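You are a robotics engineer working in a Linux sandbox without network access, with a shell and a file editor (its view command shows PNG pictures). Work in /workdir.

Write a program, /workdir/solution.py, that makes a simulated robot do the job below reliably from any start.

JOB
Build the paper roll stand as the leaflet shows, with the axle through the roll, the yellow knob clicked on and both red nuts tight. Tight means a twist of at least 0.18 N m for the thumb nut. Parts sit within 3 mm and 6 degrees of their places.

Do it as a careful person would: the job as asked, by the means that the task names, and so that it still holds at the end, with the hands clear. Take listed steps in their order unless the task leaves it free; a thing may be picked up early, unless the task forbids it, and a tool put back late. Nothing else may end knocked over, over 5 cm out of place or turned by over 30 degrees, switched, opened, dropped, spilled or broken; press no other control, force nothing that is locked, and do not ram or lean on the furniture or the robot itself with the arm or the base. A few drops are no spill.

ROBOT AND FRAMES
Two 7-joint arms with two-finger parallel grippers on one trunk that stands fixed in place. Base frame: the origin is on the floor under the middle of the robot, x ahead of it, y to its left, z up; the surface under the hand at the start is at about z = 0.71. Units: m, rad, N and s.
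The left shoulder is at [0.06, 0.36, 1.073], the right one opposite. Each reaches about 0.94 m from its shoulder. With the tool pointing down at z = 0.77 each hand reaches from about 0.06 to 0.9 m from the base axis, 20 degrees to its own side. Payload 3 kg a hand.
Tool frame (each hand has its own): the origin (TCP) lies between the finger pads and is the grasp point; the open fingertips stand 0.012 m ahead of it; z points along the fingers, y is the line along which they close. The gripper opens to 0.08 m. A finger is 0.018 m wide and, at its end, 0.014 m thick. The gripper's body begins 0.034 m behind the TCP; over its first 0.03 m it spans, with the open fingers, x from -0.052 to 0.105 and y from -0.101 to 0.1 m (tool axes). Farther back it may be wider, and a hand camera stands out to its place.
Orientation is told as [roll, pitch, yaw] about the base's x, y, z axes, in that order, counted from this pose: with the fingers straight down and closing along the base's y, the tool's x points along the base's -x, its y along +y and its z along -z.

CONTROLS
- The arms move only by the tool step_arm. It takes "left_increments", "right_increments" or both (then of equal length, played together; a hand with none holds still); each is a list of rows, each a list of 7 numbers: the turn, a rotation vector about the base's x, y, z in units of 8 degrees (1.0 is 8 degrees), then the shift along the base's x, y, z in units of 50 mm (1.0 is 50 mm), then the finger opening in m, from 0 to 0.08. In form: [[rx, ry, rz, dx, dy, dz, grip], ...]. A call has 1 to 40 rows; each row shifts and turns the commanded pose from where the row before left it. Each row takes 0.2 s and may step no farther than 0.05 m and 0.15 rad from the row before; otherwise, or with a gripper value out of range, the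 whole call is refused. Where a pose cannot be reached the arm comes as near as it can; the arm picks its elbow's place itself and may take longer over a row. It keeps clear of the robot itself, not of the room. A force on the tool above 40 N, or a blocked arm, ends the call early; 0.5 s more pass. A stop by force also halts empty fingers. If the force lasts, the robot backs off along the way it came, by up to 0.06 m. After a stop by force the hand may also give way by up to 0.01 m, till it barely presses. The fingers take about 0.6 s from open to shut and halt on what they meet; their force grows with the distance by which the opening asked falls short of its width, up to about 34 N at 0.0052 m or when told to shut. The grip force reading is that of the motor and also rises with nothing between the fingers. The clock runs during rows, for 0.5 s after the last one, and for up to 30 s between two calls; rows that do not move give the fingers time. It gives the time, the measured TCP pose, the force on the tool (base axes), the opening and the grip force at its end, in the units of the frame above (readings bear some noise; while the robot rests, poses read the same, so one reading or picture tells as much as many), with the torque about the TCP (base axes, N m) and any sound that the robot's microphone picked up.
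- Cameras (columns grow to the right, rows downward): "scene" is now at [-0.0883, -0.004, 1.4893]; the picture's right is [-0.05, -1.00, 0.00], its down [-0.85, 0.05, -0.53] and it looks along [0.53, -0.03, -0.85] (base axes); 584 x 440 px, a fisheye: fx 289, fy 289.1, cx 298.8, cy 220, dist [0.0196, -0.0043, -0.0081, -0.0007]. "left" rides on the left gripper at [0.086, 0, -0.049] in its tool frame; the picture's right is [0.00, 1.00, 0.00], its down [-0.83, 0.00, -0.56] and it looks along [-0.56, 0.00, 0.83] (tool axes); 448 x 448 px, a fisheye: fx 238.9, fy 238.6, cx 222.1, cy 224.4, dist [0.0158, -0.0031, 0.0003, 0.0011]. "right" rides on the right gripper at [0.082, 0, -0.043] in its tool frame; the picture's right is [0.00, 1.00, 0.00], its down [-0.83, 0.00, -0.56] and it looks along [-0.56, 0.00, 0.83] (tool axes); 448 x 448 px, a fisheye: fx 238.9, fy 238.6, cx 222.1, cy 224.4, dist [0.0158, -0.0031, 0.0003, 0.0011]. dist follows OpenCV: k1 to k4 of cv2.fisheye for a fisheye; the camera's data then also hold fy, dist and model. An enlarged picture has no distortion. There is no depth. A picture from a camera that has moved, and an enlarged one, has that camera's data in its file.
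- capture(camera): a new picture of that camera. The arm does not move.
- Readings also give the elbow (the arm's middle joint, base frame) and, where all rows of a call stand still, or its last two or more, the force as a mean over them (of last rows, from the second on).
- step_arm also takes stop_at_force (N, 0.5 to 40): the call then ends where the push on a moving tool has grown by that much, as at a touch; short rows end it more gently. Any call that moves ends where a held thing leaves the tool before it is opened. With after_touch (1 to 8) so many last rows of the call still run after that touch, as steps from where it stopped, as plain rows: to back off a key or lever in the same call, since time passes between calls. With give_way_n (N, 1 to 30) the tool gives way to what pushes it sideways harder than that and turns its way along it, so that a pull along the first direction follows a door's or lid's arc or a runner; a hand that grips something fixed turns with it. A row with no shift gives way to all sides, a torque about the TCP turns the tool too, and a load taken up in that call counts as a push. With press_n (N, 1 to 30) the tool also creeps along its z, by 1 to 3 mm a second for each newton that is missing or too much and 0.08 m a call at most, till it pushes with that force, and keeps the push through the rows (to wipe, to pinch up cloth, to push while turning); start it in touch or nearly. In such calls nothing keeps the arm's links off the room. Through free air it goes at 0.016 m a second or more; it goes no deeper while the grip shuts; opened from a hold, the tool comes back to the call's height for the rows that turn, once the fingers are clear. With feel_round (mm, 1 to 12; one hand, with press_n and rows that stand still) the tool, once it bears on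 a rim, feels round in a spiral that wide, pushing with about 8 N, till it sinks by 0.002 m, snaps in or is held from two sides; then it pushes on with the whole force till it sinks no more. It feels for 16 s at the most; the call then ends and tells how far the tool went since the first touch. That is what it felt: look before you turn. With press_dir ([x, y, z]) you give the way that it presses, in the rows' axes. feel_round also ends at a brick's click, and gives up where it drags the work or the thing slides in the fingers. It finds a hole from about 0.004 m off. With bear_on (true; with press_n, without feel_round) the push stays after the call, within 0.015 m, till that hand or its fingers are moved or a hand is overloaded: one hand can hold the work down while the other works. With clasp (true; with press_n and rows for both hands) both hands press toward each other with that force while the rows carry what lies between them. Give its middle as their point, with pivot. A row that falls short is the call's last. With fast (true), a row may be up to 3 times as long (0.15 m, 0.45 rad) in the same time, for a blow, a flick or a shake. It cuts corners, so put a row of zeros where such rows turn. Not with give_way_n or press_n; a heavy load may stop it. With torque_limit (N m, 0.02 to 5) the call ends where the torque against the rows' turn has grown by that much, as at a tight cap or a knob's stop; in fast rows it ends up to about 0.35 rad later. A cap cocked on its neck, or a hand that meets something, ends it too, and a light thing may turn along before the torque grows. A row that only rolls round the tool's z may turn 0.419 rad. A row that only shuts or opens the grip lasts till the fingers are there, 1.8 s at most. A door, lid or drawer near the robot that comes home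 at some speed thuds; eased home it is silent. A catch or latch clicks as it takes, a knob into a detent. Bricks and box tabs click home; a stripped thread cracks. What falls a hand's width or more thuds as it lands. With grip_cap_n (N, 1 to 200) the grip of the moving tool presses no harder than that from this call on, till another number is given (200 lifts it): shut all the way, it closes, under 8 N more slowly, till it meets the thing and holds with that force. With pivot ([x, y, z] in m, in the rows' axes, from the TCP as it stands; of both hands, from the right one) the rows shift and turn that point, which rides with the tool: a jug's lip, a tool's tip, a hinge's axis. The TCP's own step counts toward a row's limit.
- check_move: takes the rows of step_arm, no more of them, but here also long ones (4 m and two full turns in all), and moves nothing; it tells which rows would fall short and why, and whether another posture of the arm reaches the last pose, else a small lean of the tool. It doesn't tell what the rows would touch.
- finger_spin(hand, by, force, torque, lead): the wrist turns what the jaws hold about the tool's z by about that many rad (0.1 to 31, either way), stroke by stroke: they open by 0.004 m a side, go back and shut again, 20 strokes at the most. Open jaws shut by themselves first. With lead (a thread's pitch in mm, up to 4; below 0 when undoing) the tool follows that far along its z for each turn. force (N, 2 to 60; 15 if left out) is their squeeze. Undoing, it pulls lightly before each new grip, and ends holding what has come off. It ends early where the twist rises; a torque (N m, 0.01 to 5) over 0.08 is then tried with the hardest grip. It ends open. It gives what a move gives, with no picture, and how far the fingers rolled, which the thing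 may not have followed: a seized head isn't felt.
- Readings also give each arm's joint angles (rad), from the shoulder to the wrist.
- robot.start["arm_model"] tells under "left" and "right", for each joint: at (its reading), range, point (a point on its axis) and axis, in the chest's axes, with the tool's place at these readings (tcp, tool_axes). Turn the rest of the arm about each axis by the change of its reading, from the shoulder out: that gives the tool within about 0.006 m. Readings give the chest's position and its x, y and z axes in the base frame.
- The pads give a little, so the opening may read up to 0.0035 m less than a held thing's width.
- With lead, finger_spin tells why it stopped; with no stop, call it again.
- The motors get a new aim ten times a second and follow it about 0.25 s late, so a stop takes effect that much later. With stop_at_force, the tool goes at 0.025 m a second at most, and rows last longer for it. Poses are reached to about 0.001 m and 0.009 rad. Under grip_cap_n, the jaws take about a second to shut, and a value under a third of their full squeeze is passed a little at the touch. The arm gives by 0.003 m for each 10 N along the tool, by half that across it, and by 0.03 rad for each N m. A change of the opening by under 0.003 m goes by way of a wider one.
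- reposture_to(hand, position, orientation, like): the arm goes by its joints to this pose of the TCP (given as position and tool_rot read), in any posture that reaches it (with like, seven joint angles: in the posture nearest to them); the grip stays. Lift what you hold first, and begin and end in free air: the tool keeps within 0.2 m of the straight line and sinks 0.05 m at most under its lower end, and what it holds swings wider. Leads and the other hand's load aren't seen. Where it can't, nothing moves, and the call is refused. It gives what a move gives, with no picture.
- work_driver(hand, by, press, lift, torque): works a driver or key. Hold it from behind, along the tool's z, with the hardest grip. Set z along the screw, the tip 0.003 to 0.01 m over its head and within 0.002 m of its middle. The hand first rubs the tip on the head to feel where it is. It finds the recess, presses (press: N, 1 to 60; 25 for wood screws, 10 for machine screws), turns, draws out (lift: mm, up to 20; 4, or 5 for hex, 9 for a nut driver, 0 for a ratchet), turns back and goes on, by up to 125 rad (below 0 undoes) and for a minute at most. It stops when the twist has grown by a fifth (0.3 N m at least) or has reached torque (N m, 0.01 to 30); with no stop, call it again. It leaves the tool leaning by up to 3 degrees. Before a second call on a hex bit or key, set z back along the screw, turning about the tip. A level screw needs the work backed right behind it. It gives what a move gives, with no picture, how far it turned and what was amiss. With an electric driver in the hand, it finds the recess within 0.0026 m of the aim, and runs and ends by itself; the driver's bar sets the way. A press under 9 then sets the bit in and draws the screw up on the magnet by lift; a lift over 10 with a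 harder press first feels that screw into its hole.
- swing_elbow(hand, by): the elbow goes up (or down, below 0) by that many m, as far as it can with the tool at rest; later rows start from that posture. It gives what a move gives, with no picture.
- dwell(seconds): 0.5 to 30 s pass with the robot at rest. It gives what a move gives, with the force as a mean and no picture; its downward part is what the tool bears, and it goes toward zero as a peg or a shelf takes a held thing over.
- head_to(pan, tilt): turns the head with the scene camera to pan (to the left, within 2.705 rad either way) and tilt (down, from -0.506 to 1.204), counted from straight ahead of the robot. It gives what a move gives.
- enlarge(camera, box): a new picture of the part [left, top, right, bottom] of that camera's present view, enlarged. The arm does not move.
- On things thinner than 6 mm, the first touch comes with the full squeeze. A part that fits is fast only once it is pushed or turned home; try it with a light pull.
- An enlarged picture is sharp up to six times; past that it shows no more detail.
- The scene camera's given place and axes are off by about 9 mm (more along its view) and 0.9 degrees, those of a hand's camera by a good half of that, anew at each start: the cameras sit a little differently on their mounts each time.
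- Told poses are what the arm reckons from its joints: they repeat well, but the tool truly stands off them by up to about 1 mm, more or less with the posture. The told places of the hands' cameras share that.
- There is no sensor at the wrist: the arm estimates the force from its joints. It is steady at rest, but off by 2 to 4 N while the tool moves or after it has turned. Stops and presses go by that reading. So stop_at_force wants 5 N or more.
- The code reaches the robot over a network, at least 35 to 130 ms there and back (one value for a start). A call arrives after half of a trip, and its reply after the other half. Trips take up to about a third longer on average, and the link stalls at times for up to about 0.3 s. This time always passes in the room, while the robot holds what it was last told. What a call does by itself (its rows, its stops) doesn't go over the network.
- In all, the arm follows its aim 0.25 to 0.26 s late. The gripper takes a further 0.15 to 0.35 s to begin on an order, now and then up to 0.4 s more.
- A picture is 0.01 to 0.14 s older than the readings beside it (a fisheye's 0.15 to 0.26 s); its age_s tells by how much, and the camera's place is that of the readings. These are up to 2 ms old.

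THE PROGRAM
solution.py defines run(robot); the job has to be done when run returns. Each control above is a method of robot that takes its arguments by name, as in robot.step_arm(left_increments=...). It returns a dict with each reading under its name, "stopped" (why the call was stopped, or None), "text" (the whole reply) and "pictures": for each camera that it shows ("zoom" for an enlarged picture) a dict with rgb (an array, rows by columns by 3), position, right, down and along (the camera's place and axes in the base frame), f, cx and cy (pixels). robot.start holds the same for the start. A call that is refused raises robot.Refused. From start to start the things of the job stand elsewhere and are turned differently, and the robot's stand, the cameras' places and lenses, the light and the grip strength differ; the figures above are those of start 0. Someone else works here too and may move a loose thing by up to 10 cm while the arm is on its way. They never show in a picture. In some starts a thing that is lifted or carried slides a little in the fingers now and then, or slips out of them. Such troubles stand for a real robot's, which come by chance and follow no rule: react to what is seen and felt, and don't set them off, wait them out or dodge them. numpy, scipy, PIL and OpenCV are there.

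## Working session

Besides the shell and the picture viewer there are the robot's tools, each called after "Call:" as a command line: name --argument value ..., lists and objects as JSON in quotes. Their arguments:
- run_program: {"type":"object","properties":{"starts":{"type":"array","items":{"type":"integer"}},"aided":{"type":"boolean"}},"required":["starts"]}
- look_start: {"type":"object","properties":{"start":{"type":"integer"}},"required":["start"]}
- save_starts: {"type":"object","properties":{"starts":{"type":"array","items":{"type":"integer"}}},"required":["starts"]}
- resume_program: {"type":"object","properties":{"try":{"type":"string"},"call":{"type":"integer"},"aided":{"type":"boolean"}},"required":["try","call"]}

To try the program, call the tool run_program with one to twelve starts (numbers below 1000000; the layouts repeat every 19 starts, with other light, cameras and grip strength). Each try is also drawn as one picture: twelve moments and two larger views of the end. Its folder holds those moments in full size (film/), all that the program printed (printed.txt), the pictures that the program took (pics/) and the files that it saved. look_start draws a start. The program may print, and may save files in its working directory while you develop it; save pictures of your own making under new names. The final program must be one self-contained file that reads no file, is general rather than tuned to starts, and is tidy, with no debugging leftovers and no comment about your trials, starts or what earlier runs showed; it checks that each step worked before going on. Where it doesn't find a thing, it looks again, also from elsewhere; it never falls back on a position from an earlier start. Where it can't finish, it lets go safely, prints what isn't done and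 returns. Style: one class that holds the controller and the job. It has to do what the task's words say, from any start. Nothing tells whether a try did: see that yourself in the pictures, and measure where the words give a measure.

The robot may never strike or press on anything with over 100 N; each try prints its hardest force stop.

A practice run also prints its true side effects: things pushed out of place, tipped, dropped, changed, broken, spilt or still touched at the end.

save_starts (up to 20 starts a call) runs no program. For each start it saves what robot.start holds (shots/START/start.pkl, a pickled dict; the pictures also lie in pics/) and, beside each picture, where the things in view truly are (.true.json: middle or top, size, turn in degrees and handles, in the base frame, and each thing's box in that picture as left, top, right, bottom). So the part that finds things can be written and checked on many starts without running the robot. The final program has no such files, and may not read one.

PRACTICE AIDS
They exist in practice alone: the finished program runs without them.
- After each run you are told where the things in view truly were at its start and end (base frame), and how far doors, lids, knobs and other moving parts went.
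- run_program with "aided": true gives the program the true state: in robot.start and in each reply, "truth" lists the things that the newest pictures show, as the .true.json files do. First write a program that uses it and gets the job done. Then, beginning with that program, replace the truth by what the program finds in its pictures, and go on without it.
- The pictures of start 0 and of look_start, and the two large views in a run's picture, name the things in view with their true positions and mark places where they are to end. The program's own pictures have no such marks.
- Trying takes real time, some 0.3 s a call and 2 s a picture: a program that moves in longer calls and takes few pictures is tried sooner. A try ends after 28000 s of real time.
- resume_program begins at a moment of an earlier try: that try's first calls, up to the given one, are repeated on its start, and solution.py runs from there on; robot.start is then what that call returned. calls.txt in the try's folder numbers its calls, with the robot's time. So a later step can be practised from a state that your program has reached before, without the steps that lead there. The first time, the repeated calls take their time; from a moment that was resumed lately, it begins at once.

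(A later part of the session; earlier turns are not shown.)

```bash
cd /workdir && ls && wc -l src/*
```

```text
__pycache__
build.py
dev.py
e1.py
ed.py
fs.py
k1.py
kin.py
lib0.py
lint.py
m1.py
m2.py
m3.py
meas.py
o1.py
o10.py
o11.py
o12.py
o13.py
o14.py
o15.py
o16.py
o17.py
o2.py
o3.py
o4.py
o5.py
o6.py
o7.py
o8.py
o9.py
off.py
pics
ps.py
runs
sheet.py
shots
solution.py
src
src_v1
src_v2
src_v3
src_v4
start0
t.py
t_kin.py
t_nut.py
t_pry.py
t_survey.py
tmp
  359 src/10_head.py
  478 src/20_body.py
  357 src/30_find.py
  461 src/40_job.py
    4 src/90_run.py
 1659 total
```

```bash
cd /workdir && cat src/10_head.py src/20_body.py
```

```text
"""Builds the paper roll stand with two arms, following the leaflet's seven steps.

Every part is known by its shape. The hand cameras are calibrated on the board, parts are located by
fitting their edges to pictures, and a held part is measured against its seat before it is put in.
Poses are 4 x 4 matrices in metres; shapes are given in millimetres and angles in degrees.
"""
from contextlib import suppress
from functools import cache
from itertools import product
from types import SimpleNamespace

import cv2
import numpy as np
from scipy.ndimage import gaussian_filter1d, maximum_filter
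from scipy.spatial.transform import Rotation

MM = 0.001
TABLE = 0.71
HANDS = ("left", "right")
OTHER = {"left": "right", "right": "left"}
SIDE = {"left": 1, "right": -1}
SHOULDER = {hand: np.array([0.06, 0.36 * side]) for hand, side in SIDE.items()}
NEAR = 0.36  # nearer than this to its shoulder, a hand is cramped
OPEN = 0.08
POSTURE = [-0.6, -0.41, 0.0, 2.48, 0.0, 1.33, 0.0]  # the joint angles of a parked arm
WRIST = 150  # how far a hand turns to either side of its middle
GIVE = 0.0003  # how far the arm yields along the fingers for each newton
SEEN = 0.62  # the share of a part's edges that a picture has to bear out


# ---------------------------------------------------------------- geometry

def at(x=0.0, y=0.0, z=0.0):
    pose = np.eye(4)
    pose[:3, 3] = x, y, z
    return pose


def turn(axis, degrees):
    pose = np.eye(4)
    pose[:3, :3] = Rotation.from_euler(axis, degrees, degrees=True).as_matrix()
    return pose


def down(yaw=0.0, lean=0.0):
    """Fingers down, camera toward -x, then leaned (above 0 the camera rises) and turned."""
    return turn("z", yaw) @ turn("y", lean) @ np.diag([-1.0, 1.0, -1.0, 1.0])


def inv(pose):
    return np.linalg.inv(pose)


def carry(pose, points):
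    return np.asarray(points, float) @ pose[:3, :3].T + pose[:3, 3]


def unit(vectors):
    return vectors / np.maximum(np.linalg.norm(vectors, axis=-1, keepdims=True), 1e-12)


def nudge(twist):
    """The pose made of a shift and a rotation vector."""
    pose = at(*twist[:3])
    pose[:3, :3] = Rotation.from_rotvec(twist[3:]).as_matrix()
    return pose


def rotvec(pose):
    return Rotation.from_matrix(pose[:3, :3]).as_rotvec()


def apart(a, b):
    """Distance and angle between two poses."""
    return np.linalg.norm(a[:3, 3] - b[:3, 3]), np.degrees(np.linalg.norm(rotvec(inv(a) @ b)))


def wrap(degrees):
    return (degrees + 180.0) % 360.0 - 180.0


def yaw_of(pose):
    return np.degrees(np.arctan2(pose[1, 0], pose[0, 0]))


def level(pose):
    """The same place and heading with the z axis upright."""
    return at(*pose[:3, 3]) @ turn("z", yaw_of(pose))


def raised(pose, height):
    return at(z=height - pose[2, 3]) @ pose


def squares(points):
    """The indices of points in a map of 200 by 200 squares of 1 cm."""
    return tuple(np.clip(((points[:, :2] + [0.5, 1.0]) * 100).astype(int), 0, 199).T)


def doubt(x, y, z, roll, pitch, yaw):
    """Standard deviations of a pose along and about its own axes, from mm and degrees."""
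    return np.r_[np.array([x, y, z]) * MM, np.radians([roll, pitch, yaw])]


# ---------------------------------------------------------------- shapes

def box(x0, x1, y0, y1, z0, z1, hole=False):
    low, high = np.array([x0, y0, z0]) * MM, np.array([x1, y1, z1]) * MM
    return SimpleNamespace(middle=(low + high) / 2, half=np.abs(high - low) / 2, axis=None, hole=hole)


def rod(axis, start, end, radius, offset=(0, 0, 0), hole=False):
    middle, half = np.array(offset, float), np.full(3, float(radius))
    middle[axis], half[axis] = (start + end) / 2, (end - start) / 2
    return SimpleNamespace(middle=middle * MM, half=half * MM, axis=axis, hole=hole, radius=radius * MM)


def tray(length, width):
    x, y = length / 2, width / 2
    return [box(-x, x, -y, y, 0, 11), box(5 - x, x - 5, 5 - y, y - 5, 4, 11, hole=True)]


def hand_solids(opening):
    """The room that the fingers close on, the hand's camera, the gripper and the wrist in the tool frame."""
    y = opening / MM / 2
    solids = [box(-9, 9, -y, y, -6, 12), box(75, 107, -15, 15, -72, -34), box(-20, 20, -102, 102, -108, -37),
              box(-9, 9, -100, 100, -37, -34), box(-52, -32, -17, 17, -80, -45), rod(2, -260, -108, 46)]
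    for s in (-1, 1):
        solids += [box(-9, 9, s * y, s * (y + 14), -6, 12), box(-10, 10, s * (y + 8), s * (y + 20), -18, -6),
                   box(-10.5, 10.5, s * (y + 12), s * (y + 26), -34, -18)]
    return solids


def shape(colour, rest, period, solids):
    """rest: usual height of the shape's origin over the table; period: the turn that maps it on itself."""
    return SimpleNamespace(colour=colour, rest=rest * MM, period=period, solids=solids)


# Long parts lie along their x axis and are gripped along y. Origins: the middle of the board's top, a side
# piece's shoulder, the inner face of the axle's head, the roll's middle, and the underside of all others.
SLOT_X, SLOT_Y, STUD_X, STUD_Y = 115, 35, 125, -52
SHAPES = {
    "board": shape("wood", 20, 360, [box(-150, 150, -75, 75, -20, 0)] + [
        solid for s in (-1, 1) for solid in (
            box(s * SLOT_X - 6.5, s * SLOT_X + 6.5, SLOT_Y - 20.5, SLOT_Y + 20.5, -16, 0, hole=True),
            rod(2, 0, 22, 3, (s * STUD_X, STUD_Y, 0)))]),
    "fork": shape("teal", 10, 360, [box(-14.8, 0, -20, 20, -5.9, 5.9), box(0, 81.8, -27, 27, -5.9, 5.9),
                                    box(81.8, 93.7, -20, 20, -5.9, 5.9), box(39, 94, -6.5, 6.5, -6, 6, hole=True)]),
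    "axle": shape("wood", 19, 360, [rod(0, -20, -17, 11), rod(0, -17, 0, 14), rod(0, 0, 260.7, 6)]),
    "roll": shape("white", 32, 180, [rod(0, -105, 105, 28), rod(0, -105, 105, 11, hole=True)]),
    "knob": shape("yellow", 0, 0, [rod(2, 0, 18, 14), rod(2, 18, 21, 11), rod(2, 0, 13, 6.3, hole=True)]),
    "ledge": shape("white", 11, 180, [box(-135, 135, -29, 29, 0, 10)] + [
        solid for s in (-1, 1) for solid in (
            box(s * SLOT_X - 7, s * SLOT_X + 7, -21, 21, 0, 10, hole=True), box(-98, 98, s * 23, s * 29, 10, 16))]),
    "bar": shape("teal", 11, 180, [box(-140, 140, -11, 11, 0, 10)] + [
        rod(2, 0, 10, 3.8, (s * STUD_X, 0, 0), hole=True) for s in (-1, 1)]),
    "nut": shape("red", 0, 0, [rod(2, 0, 4, 7.5), rod(2, 4, 16, 13.7), rod(2, 0, 16, 3.25, hole=True)]),
    "large tray": shape("black", 0, 180, tray(330, 310)),
    "small tray": shape("black", 0, 180, tray(210, 220)),
}
# How wide each part is between the fingers, and at what height and places along it it can be gripped.
GRIPS = {"fork": (54, 8.5, (16, 40, 65)), "axle": (28, 2, (-11.5,)), "roll": (56, 3, (0, -40, 40, -80, 80)),
         "ledge": (58, 14, (0, -40, 40, -80, 80, -120, 120)), "bar": (22, 14, (0, -50, 50, -100, 100)),
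         "knob": (28, 16, (0,)), "nut": (27, 16, (0,))}
LEANS = (-22, 50)  # how far a hand can lean when it is down on the table
AXLE, AXLE_Z, AXLE_X = 0.261, 0.045, 0.124  # the shaft's length and height, and the places of head and knob
ROLL_Z, LEDGE_Z, PRONG_Z, STUD_Z = 0.0415, 0.082, 0.094, 0.022  # heights over the board
FORKS, NUTS, SMALL = ("fork1", "fork2"), ("nut1", "nut2"), ("knob", "nut1", "nut2")
STROKES = {"right": (55, -17), "left": (17, -55)}  # the hand's turns at its stud that keep it off the stand
BOARD, LYING, LOOSE = doubt(3, 3, 0.3, 0.1, 0.1, 1), doubt(3, 3, 2, 1, 1, 2), doubt(3, 3, 3, 3, 3, 3)
RESTING, ALONG = doubt(3, 3, 0.2, 0.1, 0.1, 2), doubt(2, 0.5, 0.5, 0.1, 0.1, 0.1)
HELD, SLID = doubt(2, 1.2, 2, 0.5, 1.5, 0.5), doubt(5, 1, 5, 0.3, 7, 0.3)  # in the axes of the holding tool
ENDS = [[-SLOT_X * MM, 0, 0], [SLOT_X * MM, 0, 0]]
YAWS = sorted(range(-180, 180, 15), key=abs)
FORK_GRASPS = [at(0.077) @ turn("y", -90) @ turn("z", yaw) for yaw in (180, 0)]
ROLL_GRASP = at(-0.003, 0, 0.003) @ down(0, 10)  # where roll and axle balance, the camera over the side piece


def shape_of(name):
    return SHAPES[name.rstrip("12")]


def width_of(name):
    return GRIPS[name.rstrip("12")][0] * MM


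def centre_of(name):
    ends = np.array([solid.middle + s * solid.half for solid in shape_of(name).solids for s in (-1, 1)])
    return (ends.min(0) + ends.max(0)) / 2


def ways_to_lie(name, pose):
    """Poses with the same middle in which a dropped part may have come to rest."""
    if name in SMALL:
        turns = [turn("y", 180)] + [turn("z", yaw) @ turn("y", 90) for yaw in range(0, 360, 30)]
    else:
        turns = [turn(axis, angle) for axis in "xy" for angle in (-17, 17)] + [turn("x", 180)] * (name == "ledge")
    return [level(pose @ at(*centre_of(name))) @ tilt @ at(*-centre_of(name)) for tilt in [at(), *turns]]


def grasps_of(name, pose):
    """All grasps of a part that lies so, in its frame; those of a tumbled nut or knob allow to tip it up."""
    if name in SMALL:
        yaws = YAWS if abs(pose[2, 2]) > 0.7 else [yaw_of(pose @ turn("y", -90)) + flip for flip in (0, 180)]
        tools = [at(*carry(pose, centre_of(name))) @ down(yaw, lean) @ at(z=-0.004) for lean in LEANS for yaw in yaws]
        return sorted((inv(pose) @ tool for tool in tools), key=lambda grasp: setting_lean(name, inv(grasp))[1])
    _, height, places = GRIPS[name.rstrip("12")]
    return [turn("x", 180 * (pose[2, 2] < 0)) @ at(x * MM, 0, height * MM) @ down(yaw, lean)
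            for lean in (0, 30) for x in places for yaw in (0, 180)]


def setting_lean(name, in_hand):
    """The hand's lean that best sets a held part down the right way up, and the tilt that is left."""
    lean = np.degrees(np.arctan2(in_hand[0, 2], -in_hand[2, 2]))
    lean = (lean + 70) % 180 - 70 if name in FORKS else wrap(lean - 14) + 14
    return np.clip(lean, *LEANS), round(abs(lean - np.clip(lean, *LEANS)))


def span(solid, origin, rays):
    """Where rays enter and leave a box or rod; entry lies beyond exit for a miss."""
    start = origin - solid.middle
    safe = np.where(np.abs(rays) < 1e-9, 1e-9, rays)
    a, b = (-solid.half - start) / safe, (solid.half - start) / safe
    enter, leave = np.minimum(a, b).max(1), np.maximum(a, b).min(1)
    if solid.axis is not None:
        flat = np.arange(3) != solid.axis
        s, d = start[flat], safe[:, flat]
        square = (d * d).sum(1)
        middle = -(d @ s) / square
        reach = middle ** 2 - (s @ s - solid.radius ** 2) / square
        half = np.sqrt(np.maximum(reach, 0))
        enter = np.maximum(enter, np.where(reach > 0, middle - half, np.inf))
        leave = np.minimum(leave, middle + half)
    return enter, leave


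def cast(solids, origin, targets):
    """How far the rays from origin toward the targets go before they meet the solids."""
    rays = unit(targets - origin)
    enter, leave = np.array([span(solid, origin, rays) for solid in solids]).transpose(1, 0, 2)
    hole = np.array([solid.hole for solid in solids])
    first = np.where(hole[:, None], leave, enter)
    within = (first[:, None] + 1e-6 > enter) & (first[:, None] + 1e-6 < leave)
    return np.where(within[:, ~hole].any(1) & ~within[:, hole].any(1) & (first > 0), first, 9.0).min(0)


def distance(solids, points):
    """Signed distance of points from the solids."""
    result = np.full(len(points), np.inf)
    for solid in sorted(solids, key=lambda s: s.hole):
        offset = points - solid.middle
        over = np.abs(offset) - solid.half
        if solid.axis is not None:
            radial = np.linalg.norm(np.delete(offset, solid.axis, 1), axis=1) - solid.radius
            over = np.c_[over[:, solid.axis], radial]
        gap = np.linalg.norm(np.maximum(over, 0), axis=1) + np.minimum(over.max(1), 0)
        result = np.maximum(result, -gap) if solid.hole else np.minimum(result, gap)
    return result


def outline(solids, eye=(1, 1, 1), step=0.006):
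    """Points on the solids' edges and the steps between them, with the flanks of rods as seen from eye."""
    points, directions = [], []

    def line(middle, axis, half):
        count = int(np.clip(2 * half / step, 3, 250))
        steps = np.linspace(-1, 1, count) * max(half - 0.0015, half * 0.4)
        points.append(middle + np.outer(steps, np.eye(3)[axis]))
        directions.append(np.tile(np.eye(3)[axis] * 2 * half / count, (count, 1)))

    for solid in solids:
        if solid.axis is None:
            for axis in range(3):
                for signs in ((-1, -1), (-1, 1), (1, -1), (1, 1)):
                    line(solid.middle + np.insert(signs, axis, 0) * solid.half, axis, solid.half[axis])
            continue
        along, u, v = np.roll(np.eye(3), -solid.axis, 0)
        angles = np.linspace(0, 2 * np.pi, int(np.clip(2 * np.pi * solid.radius / step, 16, 120)), endpoint=False)
        ring = np.outer(np.cos(angles), u) + np.outer(np.sin(angles), v)
        for s in (-1, 1):
            points.append(solid.middle + s * solid.half * along + solid.radius * ring)
            directions.append(np.cross(along, ring) * solid.radius * angles[1])
        eu, ev = (eye - solid.middle) @ u, (eye - solid.middle) @ v
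        if not solid.hole and np.hypot(eu, ev) > solid.radius and solid.half[solid.axis] > 0.002:
            for angle in np.arctan2(ev, eu) + np.array([-1, 1]) * np.arccos(solid.radius / np.hypot(eu, ev)):
                flank = solid.middle + solid.radius * (np.cos(angle) * u + np.sin(angle) * v)
                line(flank, solid.axis, solid.half[solid.axis])
    return np.vstack(points), np.vstack(directions)


@cache
def points_of(name):
    return outline(shape_of(name).solids)[0]


def visible_edges(solids, eye, points, directions):
    """Those edge points that show from eye: place, direction, sideways direction and whether on the
    silhouette, where the sideways direction points away from the part."""
    reach = np.linalg.norm(points - eye, axis=1)
    across = np.cross(directions, points - eye)
    facing = np.linalg.norm(across, axis=1) / reach / np.linalg.norm(directions, axis=1)
    across = unit(across)
    step = 0.0003
    middle, plus, minus = (cast(solids, eye, points + s * step * across) for s in (0, 1, -1))
    silhouette = (plus > 8) != (minus > 8)
    crease = (plus < 8) & (minus < 8) & (np.abs(plus + minus - 2 * reach) > step)
    keep = (silhouette | crease) & (middle > reach - 0.0005) & (facing > 0.05)
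    keep &= np.minimum(plus, minus) < reach + 0.004
    across[minus > 8] *= -1
    return points[keep], directions[keep], across[keep], silhouette[keep]


# ---------------------------------------------------------------- pictures

def project(lens, camera, points):
    """Pixels of base-frame points; points far off the axis land outside the picture."""
    local = carry(inv(camera), points)
    if "dist" in lens:
        radius = np.maximum(np.hypot(local[:, 0], local[:, 1]), 1e-9)
        angle = np.arctan2(radius, local[:, 2])
        scale = angle * np.polyval([*lens["dist"][::-1], 1.0], np.minimum(angle, 1.2) ** 2) / radius
    else:
        scale = 1 / np.maximum(local[:, 2], 1e-4)
    return local[:, :2] * scale[:, None] * [lens["f"], lens.get("fy", lens["f"])] + [lens["cx"], lens["cy"]]
< truncated lines 325-595 >
...h(self, hand):
        """The force with which the tool presses along its fingers."""
        return -np.dot(self.reading[hand + "_contact_force"], self.tool(hand)[:3, 2])

    # ------------------------------------------------------------ seeing

    @staticmethod
    def told_camera(picture):
        pose = at(*picture["position"])
        pose[:3, :3] = Rotation.from_matrix(np.c_[picture["right"], picture["down"], picture["along"]]).as_matrix()
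        return pose

    def camera(self, view):
        return view.told @ self.correction[view.hand]

    def facing(self, hand, point, reach, yaw, tilt):
        """The tool pose whose camera looks at point from reach away, tilt off the vertical."""
        pose = down(yaw, 34 - tilt)
        camera = pose @ self.mount[hand] @ self.correction[hand]
        return at(*(point - reach * camera[:3, 2] - camera[:3, 3])) @ pose

    def look(self, hand, points=None, margin=0.012):
        """A picture by a hand's camera, enlarged around the points if they are close enough together."""
        picture = None
        if points is not None:
            lens, camera = self.lens[hand], self.tool(hand) @ self.mount[hand] @ self.correction[hand]
            pixels = np.clip(project(lens, camera, points), 0, 447)
            pad = margin * lens["f"] / np.linalg.norm(points - camera[:3, 3], axis=1).min()
            half = max(np.ptp(pixels, axis=0).max() / 2 + pad, 38)
            if half < 150:
                middle = np.clip((pixels.min(0) + pixels.max(0)) / 2, half, 447 - half)
                frame = [int(v) for v in (*(middle - half), *(middle + half))]
                picture = self.robot.enlarge(camera=hand, box=frame)["pictures"]["zoom"]
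        if picture is None:
            picture = self.robot.capture(camera=hand)["pictures"][hand]
        rgb = np.asarray(picture["rgb"])
        return SimpleNamespace(
            hand=hand, lens=picture, told=self.told_camera(picture), rgb=rgb, contrast=contrast_image(rgb),
            hands=[(hand_solids(self.opening(h))[1:], self.tool(h), h) for h in HANDS])

    def corners(self, name):
        return carry(self.where[name], points_of(name))

    @staticmethod
    def unhidden(view, camera, points, name, poses):
        """Which points of a part are hidden neither by a hand nor by another part."""
        clear = np.ones(len(points), bool)
        eye = camera[:3, 3]
        screens = [(solids[1:] if hand == view.hand else solids, pose, 0.0012)
                   for solids, pose, hand in view.hands]
        screens += [(shape_of(other).solids, pose, 0.0004) for other, pose in poses.items()
                    if other != name and "tray" not in other]
        reach = np.linalg.norm(points - eye, axis=1)
        for solids, pose, margin in screens:
            grown = [SimpleNamespace(**{**vars(s), "half": s.half + (-margin if s.hole else margin)}) for s in solids]
            if not any(s.hole for s in solids):
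                solids = grown
            clear &= cast(solids, carry(inv(pose), eye), carry(inv(pose), points)) > reach - margin
        return clear

    def edge_evidence(self, view, camera, name, poses, frame, search):
        """For each edge point of a part: the picture's edges across it, and how it shifts with frame and camera."""
        form, pose = shape_of(name), poses[name]
        eye = carry(inv(pose), camera[:3, 3])
        framed = in_picture(view.lens, camera, carry(pose, points_of(name)))
        if framed.sum() < 4:
            return None
        spacing = 5 * np.median(np.linalg.norm(points_of(name)[framed] - eye, axis=1)) / view.lens["f"]
        local, along = outline(form.solids, eye, min(spacing, 0.005))
        inside = in_picture(view.lens, camera, carry(pose, local))
        local, along, across, silhouette = visible_edges(form.solids, eye, local[inside], along[inside])
        keep = self.unhidden(view, camera, carry(pose, local), name, poses)
        if keep.sum() < 4:
            return None
        local, along, across, silhouette = local[keep], along[keep], across[keep], silhouette[keep]
        points = carry(pose, local)
        pixels = project(view.lens, camera, points)
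        slope = np.stack([project(view.lens, camera, points + 1e-5 * axis) - pixels for axis in np.eye(3)], 2) / 1e-5
        tangent = np.einsum("nij,nj->ni", slope, along @ pose[:3, :3].T)
        length, tangent = np.minimum(np.linalg.norm(tangent, axis=1) / 4, 1), unit(tangent)
        normal = tangent[:, ::-1] * [1, -1]
        pull = np.einsum("ni,nij->nj", normal, slope)
        outward = np.sign(np.einsum("nj,nj->n", pull, across @ pose[:3, :3].T))[:, None]
        normal, pull = normal * outward, pull * outward
        scale = np.linalg.norm(pull, axis=1)

        reach = int(np.clip(search * np.median(scale), 5, 70)) + 3
        offsets = np.arange(-reach, reach + 0.25, 0.5)
        lines = pixels[:, None] + offsets[:, None] * normal[:, None]
        profile = sum(sample(view.contrast, lines + k * tangent[:, None]) for k in (-1.5, 0, 1.5)) / 3
        step = np.linalg.norm(gaussian_filter1d(profile, 1.4, axis=1, order=1), axis=2) * 2
        before, after = np.roll(step, 1, 1), np.roll(step, -1, 1)
        peak = (step > before) & (step >= after) & (np.abs(offsets) < reach - 2)
        peak &= ((lines > 1) & (lines < 446)).all(2)
        places = offsets + 0.25 * (after - before) / np.maximum(2 * step - before - after, 1e-9)
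        strength = peak * step ** 2 / (step ** 2 + 0.025 ** 2)
        strength *= step / np.maximum(maximum_filter(step, (1, 9)), 1e-9)
        like = likeness(sample(view.rgb, lines), form.colour)
        inner, outer = np.roll(like, 4, 1), np.roll(like, -4, 1)
        beyond = 1 - 0.6 * outer * (form.colour not in ("white", "black"))
        strength *= np.where(silhouette[:, None], (0.15 + 0.85 * inner) * beyond, 0.6 * np.maximum(inner, outer))

        by_part, by_camera = pull @ frame[:3, :3], pull @ camera[:3, :3]
        return SimpleNamespace(
            view=view, name=name, seen=keep.mean() * framed.mean(), pixels=pixels, scale=scale, silhouette=silhouette,
            length=length, offsets=offsets, places=np.where(peak, places, 0), strength=strength,
            filled=like[silhouette, 2 * reach - 5], facing=(pull @ pose[:3, :2] / scale[:, None]) ** 2,
            part=np.c_[by_part, np.cross(carry(inv(frame), points), by_part)],
            camera=-np.c_[by_camera, np.cross(carry(inv(camera), points), by_camera)])

    @staticmethod
    def best_guess(evidence, spread, blur):
        """The most promising of many poses drawn around the expected one."""
        draws = np.random.default_rng(0).normal(size=(2500, 6)) * np.linspace(0, 1.3, 2500)[:, None] ** 0.5
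        score = -0.0012 * (draws ** 2).sum(1) * (1 + sum(e.length.sum() for e in evidence))
        for e in evidence:
            width = max(blur * np.median(e.scale), 1.0) * 2
            table = gaussian_filter1d(e.strength, width, axis=1, mode="constant") * width * 2.5
            index = np.rint(((draws * spread) @ e.part.T - e.offsets[0]) * 2).astype(int)
            score += np.minimum(table, 1)[np.arange(len(table)), np.clip(index, 0, len(e.offsets) - 1)] @ e.length
        return draws[score.argmax()] * spread

    def fit(self, views, spreads, search=0.008, calibrate=False):
        """Adjusts the poses of parts, within their spreads, until their edges lie on those of the pictures.

        The first view sets the frame, the others may be off a little; calibrate adjusts the cameras' mounts too.
        A held part is adjusted about its tool's axes. Returns for each part the share of its edges borne out."""
        poses = dict(self.where)
        spreads = dict(spreads)
        names = list(spreads)
        frames = {**poses, **{name: self.tool(hand) for hand, name in self.held.items()}}
        for view in views:
            spreads[id(view)] = doubt(1, 1, 1, 0.2, 0.2, 0.2) * (0.4 if calibrate else 0.01 if view is views[0] else 1)
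            if calibrate:
                spreads[view.hand] = doubt(5, 5, 15, 0.8, 0.8, 0.8)
        slot = {key: slice(6 * i, 6 * i + 6) for i, key in enumerate(spreads)}
        prior = np.concatenate(list(spreads.values()))
        total = np.zeros(len(prior))
        for stage, blurs in enumerate((np.geomspace(search / 2.5, search / 6, 6),
                                       np.geomspace(search / 5, 0.0005, 7), np.geomspace(0.0006, 0.0002, 5))):
            evidence = []
            self.follow(poses, names)
            for view in views:
                camera = self.camera(view) @ nudge(total[slot[id(view)]] + (calibrate and total[slot[view.hand]]))
                evidence += filter(None, (self.edge_evidence(view, camera, name, poses, frames[name] @ nudge(
                    total[slot[name]]), search / (1, 2, 5)[stage]) for name in names))
            self.evidence = evidence
            if not evidence:
                return dict.fromkeys(names, 0.0)
            change = np.zeros(len(prior))
            if stage == 0 and not calibrate:
                blurs = blurs[3:]
                for name in names:
                    change[slot[name]] = self.best_guess([e for e in evidence if e.name == name],
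                                                         spreads[name], search / 6)
            for blur in blurs:
                matrix, vector = np.diag(prior ** -2.0), -total * prior ** -2.0
                for e in evidence:
                    slopes = np.zeros((len(e.scale), len(prior)))
                    slopes[:, slot[e.name]], slopes[:, slot[id(e.view)]] = e.part, e.camera
                    if calibrate:
                        slopes[:, slot[e.view.hand]] = e.camera
                    width = np.maximum(blur * e.scale, 0.9)
                    votes = e.strength * np.exp(-0.5 * ((e.places - (slopes @ change)[:, None]) / width[:, None]) ** 2)
                    e.trust = votes.sum(1) / (votes.sum(1) + 0.08)
                    target = (votes * e.places).sum(1) / (votes.sum(1) + 1e-12)
                    weight = e.trust * e.length / (0.6 * width) ** 2 * min(1.0, 80 / e.length.sum())
                    matrix += slopes.T @ (slopes * weight[:, None])
                    vector += slopes.T @ (weight * target)
                change = np.linalg.solve(matrix, vector)
            total += change
            for name in names:
                poses[name] = frames[name] @ nudge(total[slot[name]]) @ inv(frames[name]) @ self.where[name]
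        self.where.update(self.follow(poses, names))
        for hand in {view.hand for view in views if calibrate}:
            self.correction[hand] = self.correction[hand] @ nudge(total[slot[hand]])
        for hand, name in self.held.items():
            if name in names:
                self.in_hand[hand] = inv(self.tool(hand)) @ self.where[name]
        return {name: self.agreement([e for e in evidence if e.name == name]) for name in names}

    def follow(self, poses, loose=()):
        """Puts each part that sits in or on another where that one is."""
        for name, (carrier, seat) in self.mounted.items():
            if name not in (*loose, *self.held.values()) and carrier in poses:
                poses[name] = poses[carrier] @ seat
        return poses

    @staticmethod
    def agreement(evidence):
        """The share of edges that are borne out; it counts less if those that face one way are not."""
        def share(weigh, benefit=0.0):
            weights = [e.length * weigh(e) for e in evidence]
            borne = sum(e.trust @ w for e, w in zip(evidence, weights))
            return (borne + benefit) / (sum(w.sum() for w in weights) + benefit + 0.5)

        weakest = min(share(lambda e: e.facing[:, axis] * (0.4 + 0.6 * e.silhouette), 2.0) for axis in (0, 1))
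        return min((share(lambda e: 1) + share(lambda e: e.silhouette)) / 2, weakest + 0.15)

    def candidates(self, view, name, height):
        """Likely poses of a part that lies at that height, from a top view made of the picture."""
        form, cell, middle, reach = shape_of(name), 0.003, view.told[:2, 3] + [0.1, 0], 0.45
        above = np.array([0.0003, 0.0002, 3.0])
        points, along, across, silhouette = visible_edges(form.solids, above, *outline(form.solids, above, cell))
        length = np.linalg.norm(along[:, :2], axis=1)
        edge, rim = length / length.sum(), length * silhouette / (length * silhouette).sum()
        top, centre = np.median(points[:, 2]), centre_of(name) * [1, 1, 0]
        points = points - centre
        extent = np.linalg.norm(points[:, :2], axis=1).max() + 0.012
        ticks = np.arange(-(reach + extent), reach + extent, cell)
        x, y = np.meshgrid(middle[0] + ticks, middle[1] + ticks)
        ground = np.stack([x, y, np.full_like(x, height + top)], 2)
        camera = self.camera(view)
        pixels = project(view.lens, camera, ground.reshape(-1, 3)).reshape(*x.shape, 2)
        seen = ((pixels > 2) & (pixels < 445)).all(2).astype(np.float32)
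        soft = max(0.35 * cell * view.lens["f"] / (camera[2, 3] - TABLE), 0.3)
        contrast = sample(cv2.GaussianBlur(view.contrast, (0, 0), soft), pixels)
        gx, gy = (cv2.Sobel(contrast, cv2.CV_32F, *order, scale=0.125) for order in ((1, 0), (0, 1)))
        power = (gx ** 2 + gy ** 2).sum(2) + 0.03 ** 2
        layers = [cv2.GaussianBlur(layer * seen, (0, 0), 0.8) for layer in (
            (gx ** 2 - gy ** 2).sum(2) / power, 2 * (gx * gy).sum(2) / power,
            likeness(sample(view.rgb, pixels), form.colour))]

        half = int(extent / cell)
        best, best_yaw = np.full(x.shape, -9.0, np.float32), np.zeros(x.shape)
        for yaw in np.arange(0, form.period or 1, 2 if extent > 0.11 else 5):
            spot, normal = carry(turn("z", yaw), points)[:, :2], carry(turn("z", yaw), across)[:, :2]
            kernels = np.zeros((3, 2 * half + 1, 2 * half + 1), np.float32)
            marks = [(0, 0, (normal[:, 0] ** 2 - normal[:, 1] ** 2) * edge),
                     (1, 0, 2 * normal[:, 0] * normal[:, 1] * edge), (2, -0.004, rim), (2, 0.006, -0.6 * rim)]
            for layer, shift, weights in marks:
                column, row = (np.rint((spot + shift * normal) / cell).astype(int) + half).T
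                np.add.at(kernels[layer], (row, column), weights)
            score = sum(cv2.filter2D(layer, -1, kernel, borderType=cv2.BORDER_CONSTANT)
                        for layer, kernel in zip(layers, kernels))
            best_yaw[score > best] = yaw
            best = np.maximum(best, score)
        best[np.hypot(x - middle[0], y - middle[1]) > reach] = -9
        peaks = np.argwhere((best == maximum_filter(best, 7)) & (best > 0.35))
        peaks = [p for p in map(tuple, peaks) if not self.occupied(name, camera[:3, 3], ground[p])]
        return [at(x[p], y[p], height) @ turn("z", best_yaw[p] + flip) @ at(*-centre)
                for p in sorted(peaks, key=lambda p: -best[p])[:3] for flip in (0, 180)[:1 + (form.period == 360)]]
```

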